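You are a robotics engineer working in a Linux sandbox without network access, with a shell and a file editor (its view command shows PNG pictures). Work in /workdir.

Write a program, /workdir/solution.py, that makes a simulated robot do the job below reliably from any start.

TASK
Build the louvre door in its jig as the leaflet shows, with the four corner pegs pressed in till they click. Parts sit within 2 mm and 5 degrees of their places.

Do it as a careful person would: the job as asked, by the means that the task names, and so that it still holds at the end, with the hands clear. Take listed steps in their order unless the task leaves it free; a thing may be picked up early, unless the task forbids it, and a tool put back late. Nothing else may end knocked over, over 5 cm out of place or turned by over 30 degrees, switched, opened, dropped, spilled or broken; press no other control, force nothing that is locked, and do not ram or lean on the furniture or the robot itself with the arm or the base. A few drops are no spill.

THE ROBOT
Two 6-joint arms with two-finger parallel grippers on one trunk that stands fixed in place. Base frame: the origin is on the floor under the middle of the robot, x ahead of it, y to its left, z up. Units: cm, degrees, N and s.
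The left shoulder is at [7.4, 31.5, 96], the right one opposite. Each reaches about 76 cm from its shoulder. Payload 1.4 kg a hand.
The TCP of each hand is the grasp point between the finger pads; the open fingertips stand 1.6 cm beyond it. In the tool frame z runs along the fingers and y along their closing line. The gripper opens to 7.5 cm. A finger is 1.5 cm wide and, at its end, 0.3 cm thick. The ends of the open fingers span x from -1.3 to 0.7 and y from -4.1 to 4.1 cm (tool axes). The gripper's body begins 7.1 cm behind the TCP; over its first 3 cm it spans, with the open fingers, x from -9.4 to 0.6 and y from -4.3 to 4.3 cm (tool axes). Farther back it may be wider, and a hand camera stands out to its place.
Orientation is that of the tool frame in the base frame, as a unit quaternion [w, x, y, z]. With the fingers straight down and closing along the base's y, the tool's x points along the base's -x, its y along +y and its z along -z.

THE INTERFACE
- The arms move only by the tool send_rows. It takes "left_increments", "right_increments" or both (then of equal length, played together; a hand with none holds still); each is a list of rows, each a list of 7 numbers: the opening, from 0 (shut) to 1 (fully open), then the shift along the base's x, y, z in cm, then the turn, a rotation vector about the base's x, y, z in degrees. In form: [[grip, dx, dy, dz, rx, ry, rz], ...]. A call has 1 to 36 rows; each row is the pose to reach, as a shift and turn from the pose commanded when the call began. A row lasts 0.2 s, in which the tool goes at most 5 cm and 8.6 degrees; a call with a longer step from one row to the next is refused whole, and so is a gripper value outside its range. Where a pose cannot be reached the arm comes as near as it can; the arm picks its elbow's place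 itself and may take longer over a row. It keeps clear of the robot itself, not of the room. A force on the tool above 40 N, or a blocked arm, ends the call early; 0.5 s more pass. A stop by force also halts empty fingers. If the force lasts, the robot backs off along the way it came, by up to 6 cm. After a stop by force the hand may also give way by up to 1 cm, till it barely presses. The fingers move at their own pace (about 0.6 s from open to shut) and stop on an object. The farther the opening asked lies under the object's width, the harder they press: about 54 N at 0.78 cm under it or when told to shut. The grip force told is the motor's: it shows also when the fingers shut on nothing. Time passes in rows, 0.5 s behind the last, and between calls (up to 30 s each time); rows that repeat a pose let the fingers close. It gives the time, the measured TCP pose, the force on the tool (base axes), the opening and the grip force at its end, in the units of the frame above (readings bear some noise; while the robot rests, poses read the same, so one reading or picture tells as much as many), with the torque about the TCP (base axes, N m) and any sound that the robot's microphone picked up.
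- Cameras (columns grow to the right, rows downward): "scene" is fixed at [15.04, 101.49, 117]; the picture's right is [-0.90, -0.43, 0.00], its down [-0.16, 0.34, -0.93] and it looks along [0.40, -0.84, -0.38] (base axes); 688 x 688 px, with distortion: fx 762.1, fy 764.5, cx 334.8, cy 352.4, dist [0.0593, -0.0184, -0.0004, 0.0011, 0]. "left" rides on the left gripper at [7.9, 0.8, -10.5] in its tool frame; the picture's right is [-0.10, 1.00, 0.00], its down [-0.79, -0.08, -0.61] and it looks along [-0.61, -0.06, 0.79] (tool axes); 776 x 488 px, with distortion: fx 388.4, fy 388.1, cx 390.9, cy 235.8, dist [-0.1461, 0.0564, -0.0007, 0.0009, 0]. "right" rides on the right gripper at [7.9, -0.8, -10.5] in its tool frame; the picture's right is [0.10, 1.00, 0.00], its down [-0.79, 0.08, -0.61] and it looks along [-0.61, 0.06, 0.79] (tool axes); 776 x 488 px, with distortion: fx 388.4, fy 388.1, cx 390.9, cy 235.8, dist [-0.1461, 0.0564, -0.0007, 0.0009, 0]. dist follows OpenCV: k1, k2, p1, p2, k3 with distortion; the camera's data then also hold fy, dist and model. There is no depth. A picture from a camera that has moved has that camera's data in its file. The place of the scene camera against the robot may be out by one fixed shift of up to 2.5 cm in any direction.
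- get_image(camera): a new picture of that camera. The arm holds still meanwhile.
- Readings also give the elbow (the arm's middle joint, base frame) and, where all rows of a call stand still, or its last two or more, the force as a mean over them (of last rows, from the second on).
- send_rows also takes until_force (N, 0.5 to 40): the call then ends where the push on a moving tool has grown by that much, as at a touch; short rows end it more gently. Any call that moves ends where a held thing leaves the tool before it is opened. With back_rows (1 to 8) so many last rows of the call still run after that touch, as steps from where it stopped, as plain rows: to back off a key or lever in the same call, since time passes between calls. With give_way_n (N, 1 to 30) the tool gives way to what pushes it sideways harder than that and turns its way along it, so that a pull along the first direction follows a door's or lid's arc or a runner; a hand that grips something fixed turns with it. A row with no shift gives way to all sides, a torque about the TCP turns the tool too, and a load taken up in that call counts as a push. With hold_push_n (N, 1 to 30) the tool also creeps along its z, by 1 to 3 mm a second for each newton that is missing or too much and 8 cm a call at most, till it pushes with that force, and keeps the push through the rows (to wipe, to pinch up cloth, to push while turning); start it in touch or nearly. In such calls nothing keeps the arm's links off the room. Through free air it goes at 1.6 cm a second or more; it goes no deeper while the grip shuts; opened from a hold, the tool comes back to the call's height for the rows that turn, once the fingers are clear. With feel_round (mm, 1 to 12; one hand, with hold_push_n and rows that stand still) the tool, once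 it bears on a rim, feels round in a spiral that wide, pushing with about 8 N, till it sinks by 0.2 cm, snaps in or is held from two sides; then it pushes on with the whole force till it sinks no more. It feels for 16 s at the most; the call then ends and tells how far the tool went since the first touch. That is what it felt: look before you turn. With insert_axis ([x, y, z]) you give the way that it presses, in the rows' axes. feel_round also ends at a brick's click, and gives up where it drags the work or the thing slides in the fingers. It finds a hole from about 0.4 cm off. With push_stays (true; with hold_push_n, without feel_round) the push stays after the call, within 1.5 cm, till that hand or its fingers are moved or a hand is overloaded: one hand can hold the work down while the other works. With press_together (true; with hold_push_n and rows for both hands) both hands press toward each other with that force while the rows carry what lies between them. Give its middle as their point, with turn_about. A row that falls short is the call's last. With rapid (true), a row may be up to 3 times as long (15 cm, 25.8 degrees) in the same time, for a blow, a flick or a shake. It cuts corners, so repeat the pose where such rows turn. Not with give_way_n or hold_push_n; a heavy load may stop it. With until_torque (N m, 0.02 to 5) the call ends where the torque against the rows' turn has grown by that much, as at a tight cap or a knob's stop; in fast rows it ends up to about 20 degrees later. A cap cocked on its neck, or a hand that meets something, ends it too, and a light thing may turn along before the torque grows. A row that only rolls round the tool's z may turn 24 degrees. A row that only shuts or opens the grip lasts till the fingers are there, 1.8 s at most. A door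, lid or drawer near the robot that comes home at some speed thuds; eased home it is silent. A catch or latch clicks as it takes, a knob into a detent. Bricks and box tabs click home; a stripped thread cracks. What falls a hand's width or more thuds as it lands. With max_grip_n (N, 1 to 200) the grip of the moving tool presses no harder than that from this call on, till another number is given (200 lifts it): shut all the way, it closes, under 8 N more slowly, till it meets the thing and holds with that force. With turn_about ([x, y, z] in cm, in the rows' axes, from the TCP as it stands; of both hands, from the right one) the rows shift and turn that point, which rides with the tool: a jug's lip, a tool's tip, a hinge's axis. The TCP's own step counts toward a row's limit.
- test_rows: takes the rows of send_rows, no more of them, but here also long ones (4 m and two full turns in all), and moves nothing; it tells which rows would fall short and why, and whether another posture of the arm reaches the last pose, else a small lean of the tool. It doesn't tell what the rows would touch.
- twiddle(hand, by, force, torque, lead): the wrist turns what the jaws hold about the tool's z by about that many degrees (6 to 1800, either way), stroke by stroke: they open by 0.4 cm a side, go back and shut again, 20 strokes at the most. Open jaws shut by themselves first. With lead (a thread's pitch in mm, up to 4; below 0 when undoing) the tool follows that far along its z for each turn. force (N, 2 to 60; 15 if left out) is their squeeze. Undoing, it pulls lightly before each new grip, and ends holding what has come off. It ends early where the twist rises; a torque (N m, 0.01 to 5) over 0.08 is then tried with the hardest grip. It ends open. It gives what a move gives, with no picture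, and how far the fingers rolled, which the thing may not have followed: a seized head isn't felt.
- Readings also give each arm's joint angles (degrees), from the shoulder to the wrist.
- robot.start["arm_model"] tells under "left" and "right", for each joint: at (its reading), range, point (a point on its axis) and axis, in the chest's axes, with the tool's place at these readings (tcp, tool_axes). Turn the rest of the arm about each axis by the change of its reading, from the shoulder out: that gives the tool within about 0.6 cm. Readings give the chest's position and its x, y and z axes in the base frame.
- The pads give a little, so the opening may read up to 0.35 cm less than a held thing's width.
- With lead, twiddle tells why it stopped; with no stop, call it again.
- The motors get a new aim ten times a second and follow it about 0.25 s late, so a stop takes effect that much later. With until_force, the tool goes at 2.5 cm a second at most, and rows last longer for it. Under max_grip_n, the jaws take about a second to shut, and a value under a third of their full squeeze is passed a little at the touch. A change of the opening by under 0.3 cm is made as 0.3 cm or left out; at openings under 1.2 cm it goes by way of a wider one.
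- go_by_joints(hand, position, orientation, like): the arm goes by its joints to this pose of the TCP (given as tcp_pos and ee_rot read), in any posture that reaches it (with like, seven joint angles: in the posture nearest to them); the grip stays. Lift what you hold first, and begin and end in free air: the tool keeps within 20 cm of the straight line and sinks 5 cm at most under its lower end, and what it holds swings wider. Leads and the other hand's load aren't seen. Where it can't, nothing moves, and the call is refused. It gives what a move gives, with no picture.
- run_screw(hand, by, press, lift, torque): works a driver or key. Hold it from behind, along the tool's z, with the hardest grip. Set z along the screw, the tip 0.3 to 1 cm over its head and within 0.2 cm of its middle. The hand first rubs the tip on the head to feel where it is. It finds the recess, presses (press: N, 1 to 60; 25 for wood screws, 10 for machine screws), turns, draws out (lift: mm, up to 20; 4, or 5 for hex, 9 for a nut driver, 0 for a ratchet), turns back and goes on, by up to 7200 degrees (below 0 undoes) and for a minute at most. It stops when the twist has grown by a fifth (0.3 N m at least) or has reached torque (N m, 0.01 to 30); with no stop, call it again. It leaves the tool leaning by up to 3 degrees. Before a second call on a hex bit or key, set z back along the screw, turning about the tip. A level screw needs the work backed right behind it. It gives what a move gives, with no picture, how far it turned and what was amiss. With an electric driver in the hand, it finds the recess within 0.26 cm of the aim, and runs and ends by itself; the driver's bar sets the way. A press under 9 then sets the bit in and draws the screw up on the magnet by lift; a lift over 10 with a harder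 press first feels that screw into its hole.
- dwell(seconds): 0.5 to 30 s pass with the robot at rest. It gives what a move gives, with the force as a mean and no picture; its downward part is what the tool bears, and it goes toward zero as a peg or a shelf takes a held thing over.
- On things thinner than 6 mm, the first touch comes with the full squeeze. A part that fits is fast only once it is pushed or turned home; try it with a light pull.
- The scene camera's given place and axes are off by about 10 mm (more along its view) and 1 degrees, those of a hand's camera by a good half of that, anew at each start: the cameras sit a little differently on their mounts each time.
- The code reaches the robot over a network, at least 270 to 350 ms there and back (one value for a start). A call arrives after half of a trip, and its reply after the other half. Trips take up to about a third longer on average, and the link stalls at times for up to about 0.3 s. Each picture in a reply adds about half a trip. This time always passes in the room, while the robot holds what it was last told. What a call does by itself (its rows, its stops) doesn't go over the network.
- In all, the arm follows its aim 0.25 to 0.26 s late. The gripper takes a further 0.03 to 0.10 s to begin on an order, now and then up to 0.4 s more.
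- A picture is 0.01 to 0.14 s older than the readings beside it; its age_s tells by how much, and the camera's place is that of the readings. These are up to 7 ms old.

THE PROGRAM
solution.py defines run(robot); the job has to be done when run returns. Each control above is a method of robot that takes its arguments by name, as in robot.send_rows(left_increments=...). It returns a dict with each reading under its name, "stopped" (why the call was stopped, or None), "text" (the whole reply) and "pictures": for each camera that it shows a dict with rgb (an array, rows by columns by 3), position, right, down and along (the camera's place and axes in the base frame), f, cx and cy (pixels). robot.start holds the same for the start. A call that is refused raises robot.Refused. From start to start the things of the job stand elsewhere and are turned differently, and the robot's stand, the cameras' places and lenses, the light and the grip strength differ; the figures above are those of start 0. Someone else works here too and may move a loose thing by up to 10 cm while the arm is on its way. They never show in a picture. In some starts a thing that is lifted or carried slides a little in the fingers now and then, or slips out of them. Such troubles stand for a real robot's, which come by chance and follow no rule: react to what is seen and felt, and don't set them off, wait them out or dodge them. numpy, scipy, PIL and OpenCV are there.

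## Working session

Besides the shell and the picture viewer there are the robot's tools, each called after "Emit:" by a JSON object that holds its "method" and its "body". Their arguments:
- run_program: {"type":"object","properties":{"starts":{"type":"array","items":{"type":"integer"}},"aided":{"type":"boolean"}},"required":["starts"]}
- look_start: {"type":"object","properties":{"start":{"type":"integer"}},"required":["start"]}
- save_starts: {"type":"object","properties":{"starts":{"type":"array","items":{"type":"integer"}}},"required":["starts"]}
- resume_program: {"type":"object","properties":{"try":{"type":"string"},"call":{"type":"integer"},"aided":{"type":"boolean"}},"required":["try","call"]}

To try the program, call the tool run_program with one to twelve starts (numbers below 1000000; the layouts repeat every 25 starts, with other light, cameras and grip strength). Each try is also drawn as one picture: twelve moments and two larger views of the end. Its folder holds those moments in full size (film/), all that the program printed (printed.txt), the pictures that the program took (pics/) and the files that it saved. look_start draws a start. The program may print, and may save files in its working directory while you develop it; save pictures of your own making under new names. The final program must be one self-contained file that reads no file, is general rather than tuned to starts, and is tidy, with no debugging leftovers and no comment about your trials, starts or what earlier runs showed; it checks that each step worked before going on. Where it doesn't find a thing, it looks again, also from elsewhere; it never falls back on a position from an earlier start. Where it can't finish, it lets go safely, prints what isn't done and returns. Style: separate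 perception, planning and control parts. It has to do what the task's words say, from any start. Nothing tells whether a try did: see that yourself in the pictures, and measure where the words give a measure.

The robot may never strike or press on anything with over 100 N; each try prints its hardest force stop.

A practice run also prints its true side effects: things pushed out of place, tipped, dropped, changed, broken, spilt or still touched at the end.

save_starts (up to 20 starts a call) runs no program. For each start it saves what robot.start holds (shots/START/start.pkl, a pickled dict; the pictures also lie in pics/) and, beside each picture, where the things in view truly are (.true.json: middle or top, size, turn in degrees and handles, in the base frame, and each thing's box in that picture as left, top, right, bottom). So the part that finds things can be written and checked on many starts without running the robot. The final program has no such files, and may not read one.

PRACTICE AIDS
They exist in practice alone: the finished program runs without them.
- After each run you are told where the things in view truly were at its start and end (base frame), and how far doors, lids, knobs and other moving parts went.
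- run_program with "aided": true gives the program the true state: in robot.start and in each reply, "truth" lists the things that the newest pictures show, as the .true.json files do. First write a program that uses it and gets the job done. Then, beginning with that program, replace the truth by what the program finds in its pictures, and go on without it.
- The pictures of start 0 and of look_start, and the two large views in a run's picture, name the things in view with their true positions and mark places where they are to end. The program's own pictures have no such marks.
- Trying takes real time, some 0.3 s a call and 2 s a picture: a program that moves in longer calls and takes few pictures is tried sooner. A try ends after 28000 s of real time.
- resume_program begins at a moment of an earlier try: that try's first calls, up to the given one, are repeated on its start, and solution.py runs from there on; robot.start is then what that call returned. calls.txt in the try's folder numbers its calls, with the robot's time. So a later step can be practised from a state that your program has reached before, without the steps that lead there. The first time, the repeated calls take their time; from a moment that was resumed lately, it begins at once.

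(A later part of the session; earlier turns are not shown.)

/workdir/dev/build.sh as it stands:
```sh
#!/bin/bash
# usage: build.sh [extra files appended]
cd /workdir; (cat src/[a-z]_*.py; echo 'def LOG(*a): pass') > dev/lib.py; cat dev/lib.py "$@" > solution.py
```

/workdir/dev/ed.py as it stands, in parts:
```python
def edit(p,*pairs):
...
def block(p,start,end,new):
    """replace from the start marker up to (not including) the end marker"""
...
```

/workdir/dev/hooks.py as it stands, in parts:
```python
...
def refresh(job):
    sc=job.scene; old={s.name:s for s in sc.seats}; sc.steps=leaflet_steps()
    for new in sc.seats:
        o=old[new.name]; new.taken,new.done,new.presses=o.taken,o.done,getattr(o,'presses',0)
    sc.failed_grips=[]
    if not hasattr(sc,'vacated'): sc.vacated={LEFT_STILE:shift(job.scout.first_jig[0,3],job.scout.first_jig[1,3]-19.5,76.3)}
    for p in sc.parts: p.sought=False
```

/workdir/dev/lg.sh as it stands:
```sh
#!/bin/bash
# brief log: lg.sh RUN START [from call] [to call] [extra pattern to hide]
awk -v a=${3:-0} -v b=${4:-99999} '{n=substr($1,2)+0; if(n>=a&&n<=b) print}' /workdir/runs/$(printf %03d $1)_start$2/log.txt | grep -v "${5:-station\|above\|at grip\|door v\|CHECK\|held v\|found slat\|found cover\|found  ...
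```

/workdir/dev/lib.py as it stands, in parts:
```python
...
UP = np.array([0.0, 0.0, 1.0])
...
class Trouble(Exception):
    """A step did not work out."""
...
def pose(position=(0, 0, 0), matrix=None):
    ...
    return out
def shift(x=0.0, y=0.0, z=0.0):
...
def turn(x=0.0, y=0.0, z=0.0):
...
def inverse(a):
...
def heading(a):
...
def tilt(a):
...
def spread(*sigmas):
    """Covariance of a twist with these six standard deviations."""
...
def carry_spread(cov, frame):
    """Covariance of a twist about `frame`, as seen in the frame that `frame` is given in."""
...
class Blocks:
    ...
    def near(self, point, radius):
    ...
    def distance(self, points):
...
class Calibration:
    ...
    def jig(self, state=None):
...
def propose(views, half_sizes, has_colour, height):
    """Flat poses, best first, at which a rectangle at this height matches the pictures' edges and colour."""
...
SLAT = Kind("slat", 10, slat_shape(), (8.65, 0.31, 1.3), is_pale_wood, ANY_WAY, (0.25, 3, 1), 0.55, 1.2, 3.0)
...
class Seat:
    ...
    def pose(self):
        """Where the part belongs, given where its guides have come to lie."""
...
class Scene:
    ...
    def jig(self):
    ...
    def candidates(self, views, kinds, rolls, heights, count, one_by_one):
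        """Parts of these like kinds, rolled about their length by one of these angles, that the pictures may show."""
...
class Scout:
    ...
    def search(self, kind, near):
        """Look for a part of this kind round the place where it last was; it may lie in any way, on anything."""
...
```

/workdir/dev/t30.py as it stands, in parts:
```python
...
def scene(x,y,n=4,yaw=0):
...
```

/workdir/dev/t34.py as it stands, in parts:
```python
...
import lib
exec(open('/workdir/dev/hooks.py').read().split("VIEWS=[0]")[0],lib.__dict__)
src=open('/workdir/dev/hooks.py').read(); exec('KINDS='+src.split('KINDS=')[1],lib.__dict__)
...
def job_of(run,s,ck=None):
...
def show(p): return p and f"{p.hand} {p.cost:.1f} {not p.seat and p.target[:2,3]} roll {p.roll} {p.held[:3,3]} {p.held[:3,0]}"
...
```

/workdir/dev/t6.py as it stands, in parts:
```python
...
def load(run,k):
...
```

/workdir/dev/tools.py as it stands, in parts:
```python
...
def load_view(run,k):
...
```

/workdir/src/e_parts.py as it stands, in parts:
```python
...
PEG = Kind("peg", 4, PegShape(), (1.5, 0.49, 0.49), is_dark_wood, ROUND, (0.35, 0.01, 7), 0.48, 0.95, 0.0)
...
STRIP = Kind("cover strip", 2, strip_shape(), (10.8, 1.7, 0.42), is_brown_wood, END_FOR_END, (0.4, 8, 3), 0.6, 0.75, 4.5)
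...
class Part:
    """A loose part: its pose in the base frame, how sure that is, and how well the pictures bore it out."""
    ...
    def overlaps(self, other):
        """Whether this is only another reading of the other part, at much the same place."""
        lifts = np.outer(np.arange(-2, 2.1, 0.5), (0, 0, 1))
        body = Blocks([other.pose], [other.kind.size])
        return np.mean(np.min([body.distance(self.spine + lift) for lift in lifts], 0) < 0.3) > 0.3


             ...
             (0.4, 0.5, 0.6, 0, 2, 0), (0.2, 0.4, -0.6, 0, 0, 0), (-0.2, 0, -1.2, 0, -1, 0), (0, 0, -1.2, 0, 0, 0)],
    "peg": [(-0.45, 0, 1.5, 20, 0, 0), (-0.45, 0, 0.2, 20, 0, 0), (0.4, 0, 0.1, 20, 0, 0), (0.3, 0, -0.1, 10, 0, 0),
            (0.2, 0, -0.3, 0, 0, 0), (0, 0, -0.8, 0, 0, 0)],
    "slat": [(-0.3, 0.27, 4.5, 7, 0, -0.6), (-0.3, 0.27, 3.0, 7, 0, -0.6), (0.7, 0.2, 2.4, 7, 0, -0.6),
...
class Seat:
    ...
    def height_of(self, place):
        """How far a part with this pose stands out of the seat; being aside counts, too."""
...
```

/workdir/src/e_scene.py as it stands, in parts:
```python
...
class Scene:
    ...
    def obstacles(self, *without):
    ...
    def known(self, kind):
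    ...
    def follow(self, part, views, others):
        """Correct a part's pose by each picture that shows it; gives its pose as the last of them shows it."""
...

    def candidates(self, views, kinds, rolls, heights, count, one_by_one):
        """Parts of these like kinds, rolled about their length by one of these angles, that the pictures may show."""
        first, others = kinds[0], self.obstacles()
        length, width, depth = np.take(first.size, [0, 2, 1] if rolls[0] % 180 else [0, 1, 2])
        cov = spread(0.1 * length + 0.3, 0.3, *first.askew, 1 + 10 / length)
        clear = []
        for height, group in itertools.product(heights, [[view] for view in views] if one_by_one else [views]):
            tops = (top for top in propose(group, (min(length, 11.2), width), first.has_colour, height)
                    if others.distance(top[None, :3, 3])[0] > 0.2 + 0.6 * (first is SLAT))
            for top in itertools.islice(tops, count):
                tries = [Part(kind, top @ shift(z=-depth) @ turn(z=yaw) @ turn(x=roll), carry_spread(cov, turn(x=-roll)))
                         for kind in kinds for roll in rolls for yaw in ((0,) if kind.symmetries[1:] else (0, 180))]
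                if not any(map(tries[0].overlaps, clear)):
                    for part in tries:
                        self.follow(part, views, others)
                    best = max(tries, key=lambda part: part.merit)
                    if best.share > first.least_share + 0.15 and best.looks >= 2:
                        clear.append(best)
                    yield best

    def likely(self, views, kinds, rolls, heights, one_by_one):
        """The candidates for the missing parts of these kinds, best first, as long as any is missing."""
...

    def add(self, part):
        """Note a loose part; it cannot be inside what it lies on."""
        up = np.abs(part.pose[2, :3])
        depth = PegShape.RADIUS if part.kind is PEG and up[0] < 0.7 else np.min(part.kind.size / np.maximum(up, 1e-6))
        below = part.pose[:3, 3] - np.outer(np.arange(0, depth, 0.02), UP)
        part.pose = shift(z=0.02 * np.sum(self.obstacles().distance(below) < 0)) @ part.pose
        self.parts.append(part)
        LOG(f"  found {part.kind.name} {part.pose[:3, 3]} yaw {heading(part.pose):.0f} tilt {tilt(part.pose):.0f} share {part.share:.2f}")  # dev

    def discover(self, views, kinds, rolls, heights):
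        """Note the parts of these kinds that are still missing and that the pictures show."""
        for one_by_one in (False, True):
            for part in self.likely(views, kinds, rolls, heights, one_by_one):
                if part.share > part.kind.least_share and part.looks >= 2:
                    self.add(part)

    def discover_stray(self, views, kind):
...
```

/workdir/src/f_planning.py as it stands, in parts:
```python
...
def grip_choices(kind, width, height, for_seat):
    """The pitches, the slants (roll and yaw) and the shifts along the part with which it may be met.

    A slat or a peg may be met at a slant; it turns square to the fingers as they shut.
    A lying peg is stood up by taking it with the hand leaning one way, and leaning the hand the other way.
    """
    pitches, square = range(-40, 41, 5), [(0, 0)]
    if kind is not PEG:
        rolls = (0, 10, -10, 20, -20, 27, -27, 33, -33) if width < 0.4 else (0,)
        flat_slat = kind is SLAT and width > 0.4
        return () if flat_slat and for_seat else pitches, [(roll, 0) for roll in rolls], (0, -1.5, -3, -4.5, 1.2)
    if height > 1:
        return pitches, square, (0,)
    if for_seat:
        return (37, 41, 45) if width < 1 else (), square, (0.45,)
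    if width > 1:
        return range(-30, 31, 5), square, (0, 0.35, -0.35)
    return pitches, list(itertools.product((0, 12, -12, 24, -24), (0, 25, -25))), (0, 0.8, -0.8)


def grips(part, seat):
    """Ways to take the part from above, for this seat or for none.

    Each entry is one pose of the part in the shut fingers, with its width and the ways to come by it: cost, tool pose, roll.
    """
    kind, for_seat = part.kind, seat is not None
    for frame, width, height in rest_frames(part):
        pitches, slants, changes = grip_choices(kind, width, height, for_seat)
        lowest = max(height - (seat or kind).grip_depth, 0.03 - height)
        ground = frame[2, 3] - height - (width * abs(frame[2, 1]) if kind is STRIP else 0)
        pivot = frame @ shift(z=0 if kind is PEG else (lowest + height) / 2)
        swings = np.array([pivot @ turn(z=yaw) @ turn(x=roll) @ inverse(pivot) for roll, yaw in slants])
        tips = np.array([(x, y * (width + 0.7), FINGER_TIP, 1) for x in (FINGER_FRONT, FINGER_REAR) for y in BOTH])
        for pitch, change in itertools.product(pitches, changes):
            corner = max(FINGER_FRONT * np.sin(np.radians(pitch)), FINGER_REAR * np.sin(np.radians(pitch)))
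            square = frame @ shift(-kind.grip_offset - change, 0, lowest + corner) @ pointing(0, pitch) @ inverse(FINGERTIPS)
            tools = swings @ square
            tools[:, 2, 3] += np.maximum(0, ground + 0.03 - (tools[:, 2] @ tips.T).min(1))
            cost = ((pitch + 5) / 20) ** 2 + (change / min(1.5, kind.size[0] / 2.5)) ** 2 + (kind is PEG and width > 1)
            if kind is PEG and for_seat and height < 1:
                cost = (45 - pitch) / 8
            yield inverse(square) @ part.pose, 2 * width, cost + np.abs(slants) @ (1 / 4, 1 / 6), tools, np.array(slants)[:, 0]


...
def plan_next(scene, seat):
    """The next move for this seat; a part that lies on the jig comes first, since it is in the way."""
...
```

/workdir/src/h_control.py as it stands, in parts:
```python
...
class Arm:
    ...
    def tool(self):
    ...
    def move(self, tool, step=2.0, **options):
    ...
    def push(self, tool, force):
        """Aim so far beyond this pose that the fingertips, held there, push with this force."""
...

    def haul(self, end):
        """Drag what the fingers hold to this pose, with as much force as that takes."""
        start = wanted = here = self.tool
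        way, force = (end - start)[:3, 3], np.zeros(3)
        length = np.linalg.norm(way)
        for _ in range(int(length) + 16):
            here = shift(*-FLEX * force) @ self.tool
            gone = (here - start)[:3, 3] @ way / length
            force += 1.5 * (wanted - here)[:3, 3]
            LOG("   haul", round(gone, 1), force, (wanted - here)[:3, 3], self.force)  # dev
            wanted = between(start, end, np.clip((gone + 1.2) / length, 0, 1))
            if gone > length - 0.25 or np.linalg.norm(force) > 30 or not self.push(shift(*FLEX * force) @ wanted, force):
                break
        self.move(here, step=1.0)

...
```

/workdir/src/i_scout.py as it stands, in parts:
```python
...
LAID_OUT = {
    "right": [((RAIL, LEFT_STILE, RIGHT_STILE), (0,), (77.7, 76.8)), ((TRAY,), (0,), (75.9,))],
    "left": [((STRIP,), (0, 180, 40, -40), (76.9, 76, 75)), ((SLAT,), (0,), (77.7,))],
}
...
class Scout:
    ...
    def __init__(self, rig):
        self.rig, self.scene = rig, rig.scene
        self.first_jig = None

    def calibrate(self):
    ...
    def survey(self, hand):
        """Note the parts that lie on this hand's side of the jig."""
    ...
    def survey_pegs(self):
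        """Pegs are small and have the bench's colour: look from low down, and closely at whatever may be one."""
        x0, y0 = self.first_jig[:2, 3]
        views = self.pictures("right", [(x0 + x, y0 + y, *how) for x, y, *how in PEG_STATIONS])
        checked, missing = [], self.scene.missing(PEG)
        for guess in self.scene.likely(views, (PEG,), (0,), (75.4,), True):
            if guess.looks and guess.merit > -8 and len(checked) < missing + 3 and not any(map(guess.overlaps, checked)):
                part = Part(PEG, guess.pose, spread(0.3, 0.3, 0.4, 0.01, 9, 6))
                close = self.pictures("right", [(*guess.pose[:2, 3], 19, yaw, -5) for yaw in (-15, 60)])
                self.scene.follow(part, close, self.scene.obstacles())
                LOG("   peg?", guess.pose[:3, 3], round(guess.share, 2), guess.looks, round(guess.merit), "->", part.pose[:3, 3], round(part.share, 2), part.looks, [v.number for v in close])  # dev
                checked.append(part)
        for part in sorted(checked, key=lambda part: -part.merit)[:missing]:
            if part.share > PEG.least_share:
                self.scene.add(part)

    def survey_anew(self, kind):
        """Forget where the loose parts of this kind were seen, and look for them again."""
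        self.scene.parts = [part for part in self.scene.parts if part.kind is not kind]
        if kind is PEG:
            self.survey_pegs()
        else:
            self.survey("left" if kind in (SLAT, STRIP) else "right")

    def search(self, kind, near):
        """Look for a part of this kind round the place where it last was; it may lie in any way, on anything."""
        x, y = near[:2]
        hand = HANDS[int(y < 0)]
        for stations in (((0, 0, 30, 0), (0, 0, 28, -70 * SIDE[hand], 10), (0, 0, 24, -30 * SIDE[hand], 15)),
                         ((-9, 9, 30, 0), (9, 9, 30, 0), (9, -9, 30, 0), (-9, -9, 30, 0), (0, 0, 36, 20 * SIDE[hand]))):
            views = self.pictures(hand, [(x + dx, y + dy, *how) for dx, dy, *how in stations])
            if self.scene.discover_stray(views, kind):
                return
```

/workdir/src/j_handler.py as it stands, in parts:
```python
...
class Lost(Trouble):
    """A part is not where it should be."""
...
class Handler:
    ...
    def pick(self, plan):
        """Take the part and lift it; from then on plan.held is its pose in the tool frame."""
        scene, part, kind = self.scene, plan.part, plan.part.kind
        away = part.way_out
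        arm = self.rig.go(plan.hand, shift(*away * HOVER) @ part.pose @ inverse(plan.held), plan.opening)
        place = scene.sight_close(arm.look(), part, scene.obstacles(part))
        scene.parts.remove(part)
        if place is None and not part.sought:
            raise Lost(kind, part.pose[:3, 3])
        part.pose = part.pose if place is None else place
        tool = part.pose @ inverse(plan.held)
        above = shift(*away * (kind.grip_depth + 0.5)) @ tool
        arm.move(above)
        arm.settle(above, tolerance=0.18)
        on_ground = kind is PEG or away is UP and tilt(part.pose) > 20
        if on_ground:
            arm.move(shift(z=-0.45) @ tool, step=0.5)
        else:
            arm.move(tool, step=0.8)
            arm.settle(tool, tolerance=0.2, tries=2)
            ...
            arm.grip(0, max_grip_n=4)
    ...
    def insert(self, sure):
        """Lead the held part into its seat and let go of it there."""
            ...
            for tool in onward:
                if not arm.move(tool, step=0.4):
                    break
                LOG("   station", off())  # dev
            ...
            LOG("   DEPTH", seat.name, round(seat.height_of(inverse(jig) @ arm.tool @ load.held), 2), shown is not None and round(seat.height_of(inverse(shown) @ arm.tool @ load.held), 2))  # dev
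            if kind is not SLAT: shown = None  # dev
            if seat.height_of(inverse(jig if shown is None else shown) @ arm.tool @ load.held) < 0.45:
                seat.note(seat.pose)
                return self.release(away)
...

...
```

View /tmp/a.png

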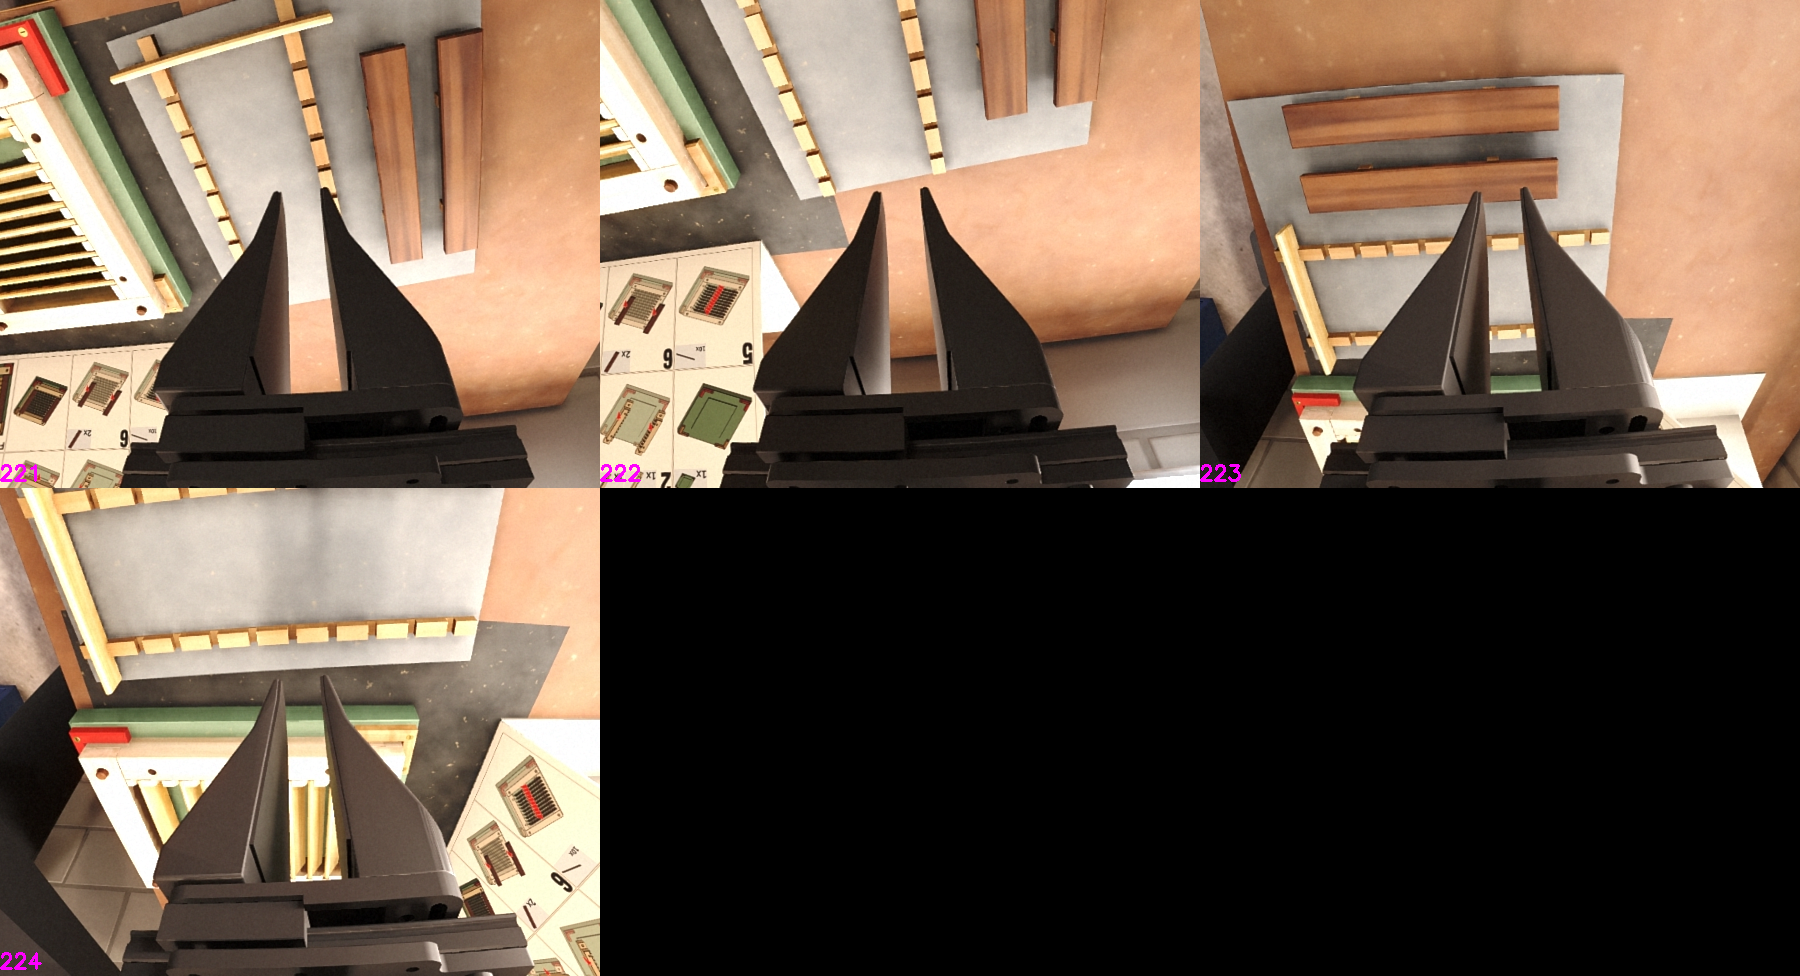

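```bash
cd /workdir && sed -n '/^def propose/,$p' src/d_perception.py; sed -n '/^def locate(/,/^def propose/p' src/d_perception.py
```

```text
def propose(views, half_sizes, has_colour, height):
    """Flat poses, best first, at which a rectangle at this height matches the pictures' edges and colour."""
    length, width = half_sizes
    cell = 0.5 if width > 5 else 0.25 if length > 5 else 0.15
    middles = np.array([view.camera[:2, 3] + 22 * view.camera[:2, 2] for view in views])
    low, high = np.maximum(middles.min(0) - 36, BENCH_AREA[0]), np.minimum(middles.max(0) + 36, BENCH_AREA[1])
    ground = np.stack([*np.meshgrid(*map(np.arange, low, high, (cell, cell)), [height], indexing="ij")], -1)[:, :, 0]
    layers, weights = np.zeros((ANGLE_BINS + 1, *ground.shape[:2]), np.float32), 0.0
    for view in views:
        pixels, away = view.pixels(ground), np.linalg.norm(ground - view.camera[:3, 3], axis=2)
        weight = view.shows(ground) * ((view.camera[2, 3] - height) / away) ** 2
        rows, columns = view.indices(pixels)
        per_x, per_y = np.gradient(pixels, axis=(0, 1))
        for k, angle in enumerate(np.arange(ANGLE_BINS) * np.pi / ANGLE_BINS):
            gap = view.edge_distance(angle_bin(per_x * np.cos(angle) + per_y * np.sin(angle)), rows, columns)
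            layers[k] += weight * (1 / (1 + (gap * away / view.focal[0] / (1.4 * cell)) ** 2) - 0.4)
        layers[-1] += weight * np.where(has_colour(view.balanced[rows, columns].astype(np.float32)), 0.2, -1.0)
        weights = weights + weight
    margin = int(np.hypot(length, width) / cell) + 2
    layers = np.pad((layers / np.maximum(weights, 0.3)).astype(np.float32), ((0, 0), (margin,) * 2, (margin,) * 2))
    outline, inside = rectangle(length, width, 3 * cell)
    best, best_yaw = np.zeros(ground.shape[:2], np.float32), np.zeros(ground.shape[:2])
    for yaw in np.arange(0, 180, 100 * cell / length):
        along = outline.tangents @ rot(z=yaw).T
        bins = np.round(np.arctan2(along[:, 1], along[:, 0]) * ANGLE_BINS / np.pi).astype(int) % ANGLE_BINS
        places = np.round(np.vstack([outline.points, inside]) @ rot(z=yaw).T / cell).astype(int) + margin
        score = np.zeros_like(best)
        for k, (x, y, _) in zip(np.r_[bins, [-1] * len(inside)], places):
            score += layers[k, x:x + len(best), y:y + best.shape[1]]
        best_yaw[score > best] = yaw
        np.maximum(best, score, out=best)
    best /= 0.6 * len(outline.points) + 0.2 * len(inside)
    while best.max() > 0.15:
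        peak = np.unravel_index(best.argmax(), best.shape)
        found = pose(ground[peak], rot(z=best_yaw[peak]))
        best[(np.abs(apply(inverse(found), ground)[..., :2]) < (length, max(width, 0.8))).all(2)] = 0
        yield found


def rectangle(length, width, spacing):
    """The outline of a rectangle with these half sizes, and some points within it."""
    outline = Shape()
    for e in BOTH:
        outline.line((-length, e * width, 0), (length, e * width, 0), max(7, int(1.3 * length / spacing)))
        outline.line((e * length, -width, 0), (e * length, width, 0), max(3, int(1.3 * width / spacing)))
    along = np.linspace(-0.85, 0.85, max(6, int(length / spacing)))
    return outline, np.c_[along * length, np.resize([0.45, -0.45], len(along)) * width, 0 * along]
def locate(view, shape, guess, cov, others=None, searches=2, enough=None):
    """The best fit of a shape near a guess; cov is the guess's covariance in the shape's own frame.

    With `enough`, the search is repeated for a while till the picture shows that share of the edges.
    """
    def worth(fit):
        away = to_twist(inverse(guess) @ fit.pose)
        return fit.merit - 0.5 * away @ np.linalg.solve(cov, away)

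    best = refine_pose(view, shape, guess, guess, cov, others)
    for count in range(searches if enough is None else 8 * searches):
        if count >= searches and best.share > enough:
            break
        start = search_pose(view, shape, guess, cov, others)
        reaches = (4, 3) if count < searches else (12, 8, 5, 3)
        best = max(best, refine_pose(view, shape, start, guess, cov, others, reaches), key=worth)
    return best


def locate_either(view, shape, guess, narrow, wide, others=None, handicap=5):
    """Fit with the narrow covariance, unless the wide one gives a clearly better fit; tells whether it did."""
    near, far = (locate(view, shape, guess, cov, others, enough=0.55) for cov in (narrow, wide))
    LOG(f"      either {near.count} {near.share:.2f} {far.count} {far.share:.2f} gain {far.merit - near.merit:.0f}", to_twist(inverse(guess) @ far.pose))  # dev
    return (far, True) if far.merit > near.merit + handicap + 0.1 * far.count else (near, False)


def propose(views, half_sizes, has_colour, height):
```

```bash
cd /workdir && sed -n '/def load_view/,/^def save/p' dev/tools.py | head -40; grep -n "def slat_shape" -A22 src/b_shapes.py; cat > dev/q.py <<'E'
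from t34 import *
j=job_of(36,127,1030); sc=j.scene; print(sc.jig[:3,3],[ (p.kind.name,p.pose[:3,3]) for p in sc.parts])
sc.parts=[p for p in sc.parts if p.kind is not SLAT]
views=[load_view((36,127),k) for k in range(221,225)]
for one in (False,True):
  for p in sc.candidates(views,(SLAT,),(0,),(77.7,),6,one): print(one,p.pose[:3,3],round(heading(p.pose)),round(p.share,2),p.looks,round(p.merit))
E
cd dev && time python3 q.py
```

```text
def load_view(run,k):
    d=pickle.load(open(rundir(run)+f'/v{k:03d}.pkl','rb')); p=dict(d['pic']); p['rgb']=cv2.imdecode(p.pop('png'),1)
    v=View(p,d['tool'],d['mount'],d['opening'],d['hand'],d['reading']); v.rec=d; v.number=k; return v
def save(name,ims,cols=2):
132:def slat_shape():
133-    """Seen edge-on, a slat's ends are told from what lies behind by where its long edges stop: they are sampled closely there."""
134-    shape, along = Shape(), 8.47 * np.sin(np.radians(np.linspace(-80, 80, 22)))
135-    for y, z in ((0.31, 1.11), (0.15, 1.3)):
136-        shape.box((-8.55, -y, -z), (8.55, y, z))
137-    for a, b in itertools.product(BOTH, BOTH):
138-        for y, z in ((0.31, 1.11), (0.15, 1.3)):
139-            shape.add_edges([(x, a * y, b * z) for x in along], (1, 0, 0))
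140-        shape.line((a * 8.54, b * 0.31, -1.3), (a * 8.54, b * 0.31, 1.3), 5)
141-        shape.line((a * 8.65, -0.16, b * 1.18), (a * 8.65, 0.16, b * 1.18), 8)
142-        shape.line((a * 8.54, -0.16, b * 1.3), (a * 8.54, 0.16, b * 1.3), 4)
143-    return shape
144-
145-
146-def strip_shape():
147-    """The origin is the middle of the board; the dowels point down."""
148-    shape = Shape()
149-    shape.box((-10.8, -1.66, -0.42), (10.8, 1.66, 0.36))
150-    for e in BOTH:
151-        for z in (-0.42, 0.36):
152-            shape.line((-10.8, e * 1.68, z), (10.8, e * 1.68, z), 14)
153-        for z in (-0.42, 0.42):
154-            shape.line((e * 10.8, -1.7, z), (e * 10.8, 1.7, z), 10)
[42.75 16.26 76.6 ] [('tray', array([ 48.21, -29.04,  75.44])), ('cover strip', array([43.25, 61.37, 76.5 ])), ('cover strip', array([43.97, 55.58, 76.49])), ('slat', array([43.91, 24.28, 77.64]))]
False [48.86 49.72 76.99] 7 0.46 3 8
False [39.91 28.22 76.33] 4 0.58 3 64
False [40.08 48.47 76.63] 7 0.49 3 20
False [40.55 38.5  76.36] 7 0.32 3 -93
False [24.94 48.82 76.44] 92 0.39 1 -24
False [22.72 52.63 76.45] 96 0.35 1 -42
True [39.98 28.32 76.02] 5 0.59 3 68
True [29.77 41.24 76.43] 98 0.62 3 143
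True [38.89 38.46 76.23] 7 0.33 1 -92
True [37.21 48.8  76.37] 8 0.4 1 -23
True [35.13 28.78 76.51] 177 0.45 2 3
True [48.56 30.61 76.09] 2 0.51 3 49
True [65.93 21.1  76.46] 94 0.5 3 41
True [50.88 39.78 76.29] 7 0.45 2 2
True [48.95 29.32 76.12] 11 0.54 3 54
True [48.86 30.56 76.07] 2 0.57 3 96
True [48.87 49.69 77.  ] 7 0.49 3 22
True [47.18 48.22 76.35] 5 0.33 2 -60
True [30.09 41.37 76.64] 98 0.55 3 84
True [31.86 41.81 76.4 ] 95 0.24 0 -56
True [24.61 55.81 76.4 ] 90 0.36 0 -28
True [22.11 49.81 76.4 ] 104 0.35 0 -47
True [40.09 49.41 76.6 ] 1 0.34 1 -50
True [23.61 56.31 76.4 ] 84 0.26 0 -62
True [65.8  21.22 76.56] 94 0.49 3 38
True [29.86 41.32 76.56] 98 0.53 2 69
True [40.59 38.57 76.62] 2 0.31 2 -103
True [41.02 37.28 76.37] 7 0.49 4 32
True [48.43 39.77 76.47] 7 0.44 2 -4
True [35.3  28.38 76.73] 11 0.32 2 -71
real	0m5.878s
user	0m5.911s
sys	0m0.139s
```

```bash
cd /workdir && python3 - <<'E'
import glob,re,collections,numpy as np
d=collections.defaultdict(list); f2=collections.defaultdict(list)
for f in sorted(glob.glob('runs/0[23]*/log.txt')):
    if int(f[5:8])<27: continue
    L=open(f).read().split('\n'); cur=None
    for i,l in enumerate(L):
        if '] == ' in l and 'hand over' not in l: cur=next(k for k in ('stile','rail','peg','slat','strip') if k in l)
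        m=re.search(r'part v\d+ (\d+) ([\d.]+)',l)
        if m and cur:
            nxt=' '.join(L[i+1:i+5]); d[cur,'LOST' in nxt].append(float(m[2]))
        m=re.search(r'found (.*?) \[.*share ([\d.]+)',l)
        if m: f2[m[1]].append(float(m[2]))
for k in sorted(d): print(k,len(d[k]),np.sort(d[k])[:14],np.median(d[k]))
for k in f2: print(k,len(f2[k]),np.sort(f2[k])[:20],np.median(f2[k]))
E
```

```text
('peg', False) 80 [0.5  0.62 0.62 0.66 0.67 0.68 0.68 0.68 0.69 0.72 0.74 0.74 0.74 0.74] 0.84
('peg', True) 9 [0.13 0.15 0.35 0.55 0.56 0.76 0.87 0.89 0.9 ] 0.56
('rail', False) 21 [0.98 0.99 0.99 0.99 0.99 0.99 0.99 1.   1.   1.   1.   1.   1.   1.  ] 1.0
('slat', False) 113 [0.57 0.57 0.63 0.64 0.65 0.65 0.66 0.67 0.68 0.68 0.7  0.7  0.7  0.7 ] 0.8
('slat', True) 6 [0.48 0.62 0.62 0.78 0.79 0.83] 0.7
('stile', False) 24 [0.87 0.87 0.89 0.91 0.91 0.92 0.92 0.92 0.93 0.93 0.94 0.94 0.95 0.95] 0.945
('strip', False) 21 [0.75 0.76 0.77 0.78 0.81 0.85 0.86 0.86 0.87 0.87 0.87 0.88 0.89 0.91] 0.87
('strip', True) 1 [0.54] 0.54
peg 178 [0.   0.49 0.55 0.55 0.57 0.59 0.59 0.61 0.61 0.62 0.64 0.65 0.65 0.66
 0.67 0.67 0.68 0.68 0.68 0.69] 0.845
left stile 30 [0.   0.   0.   0.85 0.89 0.9  0.9  0.9  0.91 0.91 0.91 0.91 0.91 0.91
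 0.91 0.91 0.91 0.92 0.92 0.92] 0.91
right stile 15 [0.91 0.92 0.94 0.94 0.94 0.94 0.94 0.94 0.94 0.95 0.95 0.95 0.95 0.96
 0.96] 0.94
rail 36 [0.9  0.9  0.91 0.91 0.92 0.92 0.92 0.92 0.93 0.93 0.93 0.93 0.93 0.94
 0.94 0.94 0.94 0.94 0.94 0.94] 0.94
tray 15 [0.97 0.97 0.98 0.98 0.98 0.98 0.98 0.98 0.98 0.98 0.98 0.98 0.98 0.98
 0.99] 0.98
cover strip 38 [0.52 0.62 0.63 0.65 0.68 0.7  0.72 0.73 0.74 0.75 0.76 0.76 0.76 0.77
 0.78 0.78 0.78 0.79 0.8  0.81] 0.805
slat 206 [0.   0.   0.   0.55 0.55 0.56 0.56 0.56 0.56 0.56 0.58 0.58 0.6  0.6
 0.61 0.62 0.62 0.63 0.64 0.64] 0.73
```

```bash
cd /workdir && python3 - <<'E'
import glob,re
for f in sorted(glob.glob('runs/0[23]*/log.txt')):
    if int(f[5:8])<25: continue
    L=open(f).read().split('\n')
    for i,l in enumerate(L):
        if '] == ' in l and 'peg' in l and 'to rest' in l:
            nxt=[]
            for k in L[i+1:i+14]:
                if '] == ' in k: break
                nxt.append(k)
            t=' '.join(nxt); m=re.search(r'width ([\d.]+)',t); sh=re.search(r'part v\d+ (\d+) ([\d.]+)',t)
            g=re.search(r'cost ([\d.]+) to rest (\[.*?\]) roll (\S+) held (.*)',l)
            if 'LOST' in t or g[3]!='0' or float(g[1])>11.5: print(f[5:-8],re.sub(' +',' ',' '.join(g.groups())),'share',sh and sh[2],'LOST' if 'LOST' in t else '',m[0] if m else '')
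E
dev/lg.sh 36 127 385 680 "station\|above\|door v\|CHECK\|either\|in seat\|strained\|press\|held v" | grep -B4 -A3 LOST | cut -c1-150
```

```text
029_start79 29.6 [ 74.03 -25.05 74.92] -24 [-0.42 0.18 2.36] [-0.8 0.39 0.45] share None LOST 
029_start79 28.5 [ 73.81 -24.82 75.12] -24 [-0.42 0.18 2.36] [-0.8 0.39 0.45] share None LOST 
029_start79 28.0 [ 73.73 -24.88 75.11] -24 [-0.42 0.18 2.36] [-0.8 0.39 0.45] share None LOST 
029_start79 28.1 [ 73.73 -24.88 75.12] -24 [-0.43 0.18 2.36] [-0.8 0.39 0.45] share None LOST 
029_start79 28.3 [ 73.81 -24.85 75.08] -24 [-0.43 0.18 2.36] [-0.8 0.39 0.45] share None LOST 
029_start79 28.1 [ 73.76 -24.85 75.1 ] -24 [-0.42 0.18 2.36] [-0.8 0.39 0.45] share None LOST 
029_start79 28.7 [ 73.84 -24.83 75.06] -24 [-0.42 0.18 2.36] [-0.8 0.39 0.45] share None LOST 
029_start79 28.1 [ 73.73 -24.86 75.11] -24 [-0.43 0.18 2.36] [-0.8 0.39 0.45] share None LOST 
029_start79 28.4 [ 73.81 -24.82 75.09] -24 [-0.42 0.18 2.36] [-0.8 0.39 0.45] share None LOST 
029_start79 28.1 [ 73.77 -24.83 75.08] -24 [-0.42 0.18 2.36] [-0.8 0.39 0.45] share None LOST width 0.00
029_start83 7.8 [ 48.49 -22.61 75.92] 0 [0.36 0.01 1.65] [-0. -1. -0.] share None LOST width 0.83
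029_start83 12.1 [ 62.76 -14.65 74.9 ] 0 [-0.08 0. 1.46] [-0.87 0. 0.5 ] share None LOST 
029_start88 8.7 [ 48.05 -46.6 74.85] 0 [0.03 0. 1.2 ] [-1. -0. -0.09] share None LOST 
029_start89 11.9 [27.03 23.8 74.49] 0 [ 0.06 -0. 1.28] [-0. -1. -0.] share None LOST 
034_start108 11.8 [ 25.26 -35.57 74.48] 0 [0.36 0.02 1.55] [0. 1. 0.] share 0.84  
034_start113 8.6 [ 38.48 -40.92 76.12] 0 [0.03 0. 1.2 ] [ 1. -0. 0.09] share 0.13 LOST 
034_start113 10.6 [ 61.46 -48.24 75.22] 0 [-0.38 0. 1.65] [ 0. 1. -0.] share 0.76 LOST width 0.00
034_start113 11.9 [ 46.66 -34.33 75.46] 0 [0.03 0. 1.2 ] [-1. 0. -0.09] share 1.0  
036_start127 8.3 [ 37.77 -32.49 74.9 ] 0 [ 0.29 -0.02 1.81] [0. 1. 0.] share 0.89 LOST width 0.00
036_start127 12.2 [ 62.42 -35.2 75.15] 0 [ 0.29 -0.01 1.79] [ 0. -1. -0.] share 0.87 LOST width 0.00
036_start127 13.9 [ 38.64 -31.85 74.8 ] 0 [ 0.4 -0. 1.35] [0. 1. 0.] share 0.62  
036_start127 18.4 [65.16 -9.63 75.13] -12 [0.06 0.06 1.68] [-0.87 0. 0.5 ] share 0.35 LOST 
036_start127 18.5 [65.35 -9.32 75.07] -12 [0.08 0.05 1.7 ] [-0.82 0. 0.57] share 0.5  
036_start127 12.4 [ 62.98 -38.04 74.75] 0 [0.38 0. 1.61] [-0. -1. -0.] share 0.68  
036_start129 11.6 [ 35.65 -40.9 75.54] 0 [-0.07 0. 1.32] [ 0.97 -0. -0.26] share 0.75  
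036_start129 25.9 [ 73.5 -26.2 74.96] -24 [0.19 0.19 1.86] [-0.8 0.39 0.45] share 0.56 LOST width 0.00
036_start130 12.0 [ 63.48 -35.74 75.74] 0 [-0.08 -0. 1.46] [-0.87 -0. 0.5 ] share 0.84  
036_start131 8.5 [ 44.14 -46.07 75.62] 0 [ 0.03 -0. 1.21] [-1. 0. -0.09] share 0.15 LOST 
036_start131 11.7 [ 37.19 -47. 74.49] 0 [0.03 0. 1.2 ] [ 1. -0. 0.09] share 0.78  
[389] == far left peg right cost 8.3 to rest [ 37.77 -32.49 74.9 ] roll 0 held [ 0.29 -0.02 1.81] [0. 1. 0.]
[391] part v90 34 0.89 [-0. 0.19 -0.04 0.13 -0.96 -0.09]
[394] at grip [-0.11 -0.1 0.33 0.13 0.01 -0.15]
[395] width 0.00
[397] LOST a peg was lost [ 37.77 -32.3 74.85]
[403] found peg [ 38.64 -31.85 74.8 ] yaw 4 tilt 1 share 0.70
[403] == far left peg right cost 8.4 to rest [ 31.48 -24.46 75.82] roll 0 held [0.37 0.01 1.56] [0. 1. 0.]
[405] part v94 29 0.76 [0. 0.21 0.1 0.12 0.79 0.4 ]
--
[510] == far right peg right cost 12.2 to rest [ 62.42 -35.2 75.15] roll 0 held [ 0.29 -0.01 1.79] [ 0. -1. -0.]
[514] part v115 33 0.87 [ 0.48 -0.02 0.06 -0.04 -0.76 0.75]
[517] at grip [-0.09 0.1 0.4 -0.44 -0.32 -0.12]
[518] width 0.00
[520] LOST a peg was lost [ 62.87 -35.01 75.18]
[526] found peg [ 62.36 -38.24 75.76] yaw 20 tilt 6 share 0.57
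[526] == far right peg right cost 13.9 to rest [ 38.64 -31.85 74.8 ] roll 0 held [ 0.4 -0. 1.35] [0. 1. 0.]
[528] part v119 20 0.62 [ 0.14 0.04 -0.13 0.03 -0.56 -0.15]
--
[584] NOTE 584 heard snap
[587] RESULT far right peg v129 (24, 0.75, ([ 1.68, 0.06, 0.04, -0.08, 0.48, -0.46]), (-0.33))
[587] == near left peg right cost 18.4 to rest [65.16 -9.63 75.13] roll -12 held [0.06 0.06 1.68] [-0.87 0. 0.5 ]
[590] part v130 21 0.35 [ 0.05 -0.22 -0.1 -0.06 1.15 -0.8 ]
[590] LOST a peg was lost [65.16 -9.63 75.13]
[596] found peg [65.35 -9.32 75.07] yaw 60 tilt 2 share 0.55
[596] == near left peg right cost 18.5 to rest [65.35 -9.32 75.07] roll -12 held [0.08 0.05 1.7 ] [-0.82 0. 0.57]
[598] part v134 30 0.5 [-0.24 -0.49 -0.4 -0.14 0.77 -1.01]
--
[658] == near right peg right cost 12.4 to seat [ 62.36 -38.24 75.76] roll 0 held [-0.34 -0. 1.89] [-0.71 -0. 0.71]
[661] part v145 33 0.55 [-0.47 -0.15 -0.56 0.1 -0.45 0.02]
[663] at grip [ 0.19 -0.02 0.37 0.16 0.4 -0.01]
[664] width 0.00
[666] LOST a peg was lost [ 61.92 -38.56 75.25]
[672] found peg [ 62.98 -38.04 74.75] yaw 23 tilt 0 share 0.70
[672] == near right peg right cost 12.4 to rest [ 62.98 -38.04 74.75] roll 0 held [0.38 0. 1.61] [-0. -1. -0.]
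[674] part v149 26 0.68 [ 0.38 0.03 0.2 -0.1 -0.22 0.09]
```

```bash
cd /workdir && cat dev/ed.py && cat > /tmp/e.py <<'E'
import sys; sys.path.insert(0,'/workdir/dev')
from ed import *
block('src/e_scene.py','    def candidates(','    def add(','''    def candidates(self, views, kinds, rolls, heights):
        """Parts of these like kinds, rolled about their length by one of these angles, that the pictures may show."""
        first, others, missing = kinds[0], self.obstacles(), sum(map(self.missing, kinds))
        length, width, depth = np.take(first.size, [0, 2, 1] if rolls[0] % 180 else [0, 1, 2])
        cov = spread(0.1 * length + 0.3, 0.3, *first.askew, 1 + 10 / length)
        clear = []
        for group in [views] + [[view] for view in views]:
            if len(clear) >= missing + (first is PEG and missing):
                return
            for height in heights:
                tops = (top for top in propose(group, (min(length, 11.2), width), first.has_colour, height)
                        if others.distance(top[None, :3, 3])[0] > 0.2 + 0.6 * (first is SLAT))
                for top in itertools.islice(tops, missing + 3):
                    tries = [Part(kind, top @ shift(z=-depth) @ turn(z=yaw) @ turn(x=roll), carry_spread(cov, turn(x=-roll)))
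                             for kind in kinds for roll in rolls for yaw in ((0,) if kind.symmetries[1:] else (0, 180))]
                    if any(map(tries[0].overlaps, clear)):
                        continue
                    for part in tries:
                        self.follow(part, views, others)
                    best = max(tries, key=lambda part: part.merit)
                    if np.median(others.distance(best.spine)) > depth - 0.7:
                        clear += [best] * (best.share > first.least_share + 0.15 and best.looks >= 2)
                        yield best

    def best_of(self, parts):
        """These readings of missing parts, best first, as long as any is missing and no known part has that place."""
        for part in sorted(parts, key=lambda part: -part.merit):
            if self.missing(part.kind) > 0 and not any(map(part.overlaps, self.parts)):
                yield part

''')
edit('src/e_scene.py',('''        for one_by_one in (False, True):
            for part in self.likely(views, kinds, rolls, heights, one_by_one):
                if part.share > part.kind.least_share and part.looks >= 2:
                    self.add(part)
''','''        for part in self.best_of(self.candidates(views, kinds, rolls, heights)):
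            if part.share > part.kind.least_share and part.looks >= 2:
                self.add(part)
'''))
edit('src/i_scout.py',('self.scene.likely(views, (PEG,), (0,), (75.4,), True)','self.scene.best_of(self.scene.candidates(views, (PEG,), (0,), (75.4,)))'),
('for part in sorted(checked, key=lambda part: -part.merit)[:missing]:','for part in self.scene.best_of(checked):'),
('''        self.first_jig = None
''','''        self.first_jig, self.lost_at = None, {}
'''),
('''            self.survey("left" if kind in (SLAT, STRIP) else "right")
''','''            self.survey("left" if kind in (SLAT, STRIP) else "right")
        if kind in self.lost_at and not self.scene.known(kind):
            self.search(kind, self.lost_at[kind])
'''),
('''        x, y = near[:2]
''','''        x, y = self.lost_at[kind] = near[:2]
'''))
edit('src/e_parts.py',('''        return np.mean(np.min([body.distance(self.spine + lift) for lift in lifts], 0) < 0.3) > 0.3
''','''        return np.mean(np.min([body.distance(self.spine + lift) for lift in lifts], 0) < (1.2 if self.kind is SLAT else 0.3)) > 0.3
'''),
('''    "peg": [(-0.45, 0, 1.5, 20, 0, 0), (-0.45, 0, 0.2, 20, 0, 0), (0.4, 0, 0.1, 20, 0, 0), (0.3, 0, -0.1, 10, 0, 0),
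            (0.2, 0, -0.3, 0, 0, 0), (0, 0, -0.8, 0, 0, 0)],''','''    "peg": [(-0.3, 0, 1.6, 32, 0, 0), (-0.3, 0, 0.6, 32, 0, 0), (0.6, 0, 0.55, 32, 0, 0), (0.5, 0, 0.4, 16, 0, 0),
            (0.3, 0, 0.2, 0, 0, 0), (0, 0, -0.3, 0, 0, 0)],'''))
edit('src/j_handler.py',
('''        if place is None and not part.sought:
            raise Lost(kind, part.pose[:3, 3])
''','''        if place is None and not part.sought:
            raise Lost(kind, part.pose[:3, 3])
        if place is None and kind is not PEG:
            raise Trouble(f"what looked like a {kind.name} is none")
'''),
('''        on_ground = kind is PEG or away is UP and tilt(part.pose) > 20
        if on_ground:
            arm.move(shift(z=-0.45) @ tool, step=0.5)
''','''        on_ground = abs(part.pose[2, 0]) < 0.7 if kind is PEG else away is UP and tilt(part.pose) > 20
        if on_ground:
            part.pose = shift(z=-arm.touch_down(tool)) @ part.pose
'''),
('''                if not arm.move(tool, step=0.4):
''','''                if not (arm.push(tool, -3 * UP) if kind is PEG else arm.move(tool, step=0.4)):
'''),
('''            if kind is not SLAT: shown = None  # dev
            if seat.height_of(inverse(jig if shown is None else shown) @ arm.tool @ load.held) < 0.45:
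''','''            if seat.height_of(inverse(jig if shown is None else shown) @ arm.tool @ load.held) < (0.62 if kind is STRIP else 0.45):
'''))
edit('src/h_control.py',('''    def haul(self, end):''','''    def touch_down(self, tool):
        """Lower the tool to this pose and on, till it bears on something; tells how much lower that lay."""
        for depth in (0.45, 0.85, 1.25):
            self.move(shift(z=-depth) @ tool, step=0.5)
            sunk = tool[2, 3] - self.tool[2, 3]
            if sunk < depth - 0.22:
                break
        return max(0.0, sunk - 0.3)

    def haul(self, end):'''))
edit('src/f_planning.py',('return range(-30, 31, 5), square, (0, 0.35, -0.35)','return range(-30, 49, 6), square, (0, 0.3)'),
('''            square = frame @ shift(-kind.grip_offset - change, 0, lowest + corner)''','''            ahead = 0.5 * np.sin(np.radians(pitch)) if kind is PEG and width > 1 else -kind.grip_offset
            square = frame @ shift(ahead - change, 0, lowest + corner)'''))
edit('dev/hooks.py',('''    sc.failed_grips=[]
''','''    sc.failed_grips=[]
    if not hasattr(job.scout,'lost_at'): job.scout.lost_at={}
'''))
E
python3 /tmp/e.py && dev/build.sh && cat > dev/q.py <<'E'
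from t34 import *
import time
lib.LOG=print
j=job_of(36,127,1030); lib.refresh(j); sc=j.scene
sc.parts=[p for p in sc.parts if p.kind is not SLAT]
views=[load_view((36,127),k) for k in range(221,225)]
sc.discover(views,(SLAT,),(0,),(77.7,))
for s in (127,126,130):
    j=job_of(36,s,53); lib.refresh(j); sc=j.scene; sc.parts=[]; t=time.time()
    n=int([l for l in open(f'/workdir/runs/036_start{s}/log.txt') if 'part v' in l][0].split('part v')[1].split()[0])
    for hand,views in (('right',[load_view((36,s),k) for k in range(n-12,n-4)]),('left',[load_view((36,s),k) for k in range(n-4,n)])):
        for kinds,rolls,heights in LAID_OUT[hand]: sc.discover(views,kinds,rolls,heights)
    print(time.time()-t)
j=job_of(36,129,617); lib.refresh(j); sc=j.scene
print(show(plan_next(sc,sc.steps[2][3])))
E
cd dev && python3 q.py
```

```text
def edit(p,*pairs):
    p='/workdir/'+p; s=open(p).read()
    for a,b in pairs:
        assert s.count(a)==1,(p,a,s.count(a))
        s=s.replace(a,b)
    open(p,'w').write(s)
def block(p,start,end,new):
    """replace from the start marker up to (not including) the end marker"""
    p='/workdir/'+p; s=open(p).read(); assert s.count(start)==1,(start,s.count(start)); i=s.index(start); j=s.index(end,i+1) if end else len(s)
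    open(p,'w').write(s[:i]+new+s[j:])Traceback (most recent call last):
  File "/workdir/dev/q.py", line 7, in <module>
    sc.discover(views,(SLAT,),(0,),(77.7,))
    ~~~~~~~~~~~^^^^^^^^^^^^^^^^^^^^^^^^^^^^
  File "/workdir/dev/lib.py", line 1198, in discover
    for part in self.best_of(self.candidates(views, kinds, rolls, heights)):
                ~~~~~~~~~~~~^^^^^^^^^^^^^^^^^^^^^^^^^^^^^^^^^^^^^^^^^^^^^^^
  File "/workdir/dev/lib.py", line 1183, in best_of
    for part in sorted(parts, key=lambda part: -part.merit):
                ~~~~~~^^^^^^^^^^^^^^^^^^^^^^^^^^^^^^^^^^^^^
  File "/workdir/dev/lib.py", line 1178, in candidates
    clear += [best] * (best.share > first.least_share + 0.15 and best.looks >= 2)
             ~~~~~~~^~~~~~~~~~~~~~~~~~~~~~~~~~~~~~~~~~~~~~~~~~~~~~~~~~~~~~~~~~~~~
TypeError: can't multiply sequence by non-int of type 'numpy.bool'
```

```bash
cd /workdir && python3 - <<'E'
import sys; sys.path.insert(0,'/workdir/dev')
from ed import *
edit('src/e_scene.py',('''                        clear += [best] * (best.share > first.least_share + 0.15 and best.looks >= 2)
''','''                        clear += [best] if best.share > first.least_share + 0.15 and best.looks >= 2 else []
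'''))
E
dev/build.sh; cd dev && python3 q.py
```

```text
  found slat [30.04 41.22 76.44] yaw 98 tilt 1 share 0.65
  found right stile [ 47.46 -10.63  76.39] yaw 2 tilt 1 share 0.94
  found left stile [47.34 -4.43 76.16] yaw 2 tilt 2 share 0.92
  found rail [ 48.13 -18.49  75.48] yaw 3 tilt 3 share 0.90
  found tray [42.85 -6.91 75.44] yaw 2 tilt 0 share 0.64
  found cover strip [34.24 43.4  75.52] yaw 97 tilt 1 share 0.76
  found cover strip [38.7   1.24 76.35] yaw 3 tilt 39 share 0.88
  found slat [49.24 43.92 76.52] yaw 98 tilt 2 share 0.71
  found slat [52.11 44.24 76.55] yaw 98 tilt 10 share 0.58
65.40861058235168
  found left stile [40.52 -4.66 76.28] yaw 4 tilt 1 share 0.93
  found right stile [ 40.93 -11.12  76.31] yaw 4 tilt 0 share 0.95
  found rail [ 41.78 -24.06  76.24] yaw 4 tilt 0 share 0.96
  found rail [ 38.54 -17.28  76.27] yaw 6 tilt 0 share 0.94
  found tray [ 42.15 -29.37  75.36] yaw 4 tilt 0 share 0.98
  found cover strip [46.9  62.03 76.25] yaw 6 tilt 40 share 0.81
  found cover strip [39.88 54.   76.45] yaw 178 tilt 1 share 0.72
  found slat [50.26 41.63 76.46] yaw 88 tilt 1 share 0.74
  found slat [53.41 41.53 76.44] yaw 88 tilt 1 share 0.71
  found slat [28.6  42.33 76.43] yaw 88 tilt 1 share 0.72
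  found slat [25.49 42.44 76.4 ] yaw 88 tilt 1 share 0.70
  found slat [31.68 42.28 76.47] yaw 88 tilt 1 share 0.69
  found slat [44.11 41.78 76.42] yaw 88 tilt 0 share 0.70
  found slat [47.21 41.71 76.42] yaw 88 tilt 0 share 0.67
  found slat [40.97 41.81 76.51] yaw 88 tilt 0 share 0.71
  found slat [38.01 42.04 76.45] yaw 88 tilt 6 share 0.62
  found slat [34.74 42.14 76.37] yaw 88 tilt 1 share 0.64
37.754196882247925
  found left stile [ 47.11 -20.71  76.28] yaw 0 tilt 1 share 0.93
  found right stile [ 47.13 -27.21  76.35] yaw 0 tilt 0 share 0.94
  found rail [ 47.1  -33.89  76.35] yaw 0 tilt 1 share 0.94
  found rail [ 47.15 -40.24  76.36] yaw 0 tilt 0 share 0.95
  found tray [ 47.2  -45.44  75.43] yaw 0 tilt 0 share 0.98
  found cover strip [36.02 25.15 74.8 ] yaw 91 tilt 4 share 0.78
  found cover strip [39.34 25.22 74.78] yaw 91 tilt 8 share 0.61
  found slat [58.65 23.86 76.52] yaw 91 tilt 1 share 0.81
  found slat [55.62 23.6  76.57] yaw 91 tilt 1 share 0.69
  found slat [43.28 23.63 76.44] yaw 91 tilt 1 share 0.69
  found slat [46.34 23.7  76.46] yaw 91 tilt 2 share 0.68
  found slat [49.46 23.42 76.51] yaw 91 tilt 1 share 0.66
  found slat [52.13 23.04 76.61] yaw 92 tilt 10 share 0.63
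35.88407754898071
right 16.0 [-6.  -3.5] roll 0 [0.12 0.01 1.61] [ 0.  1. -0.]
```

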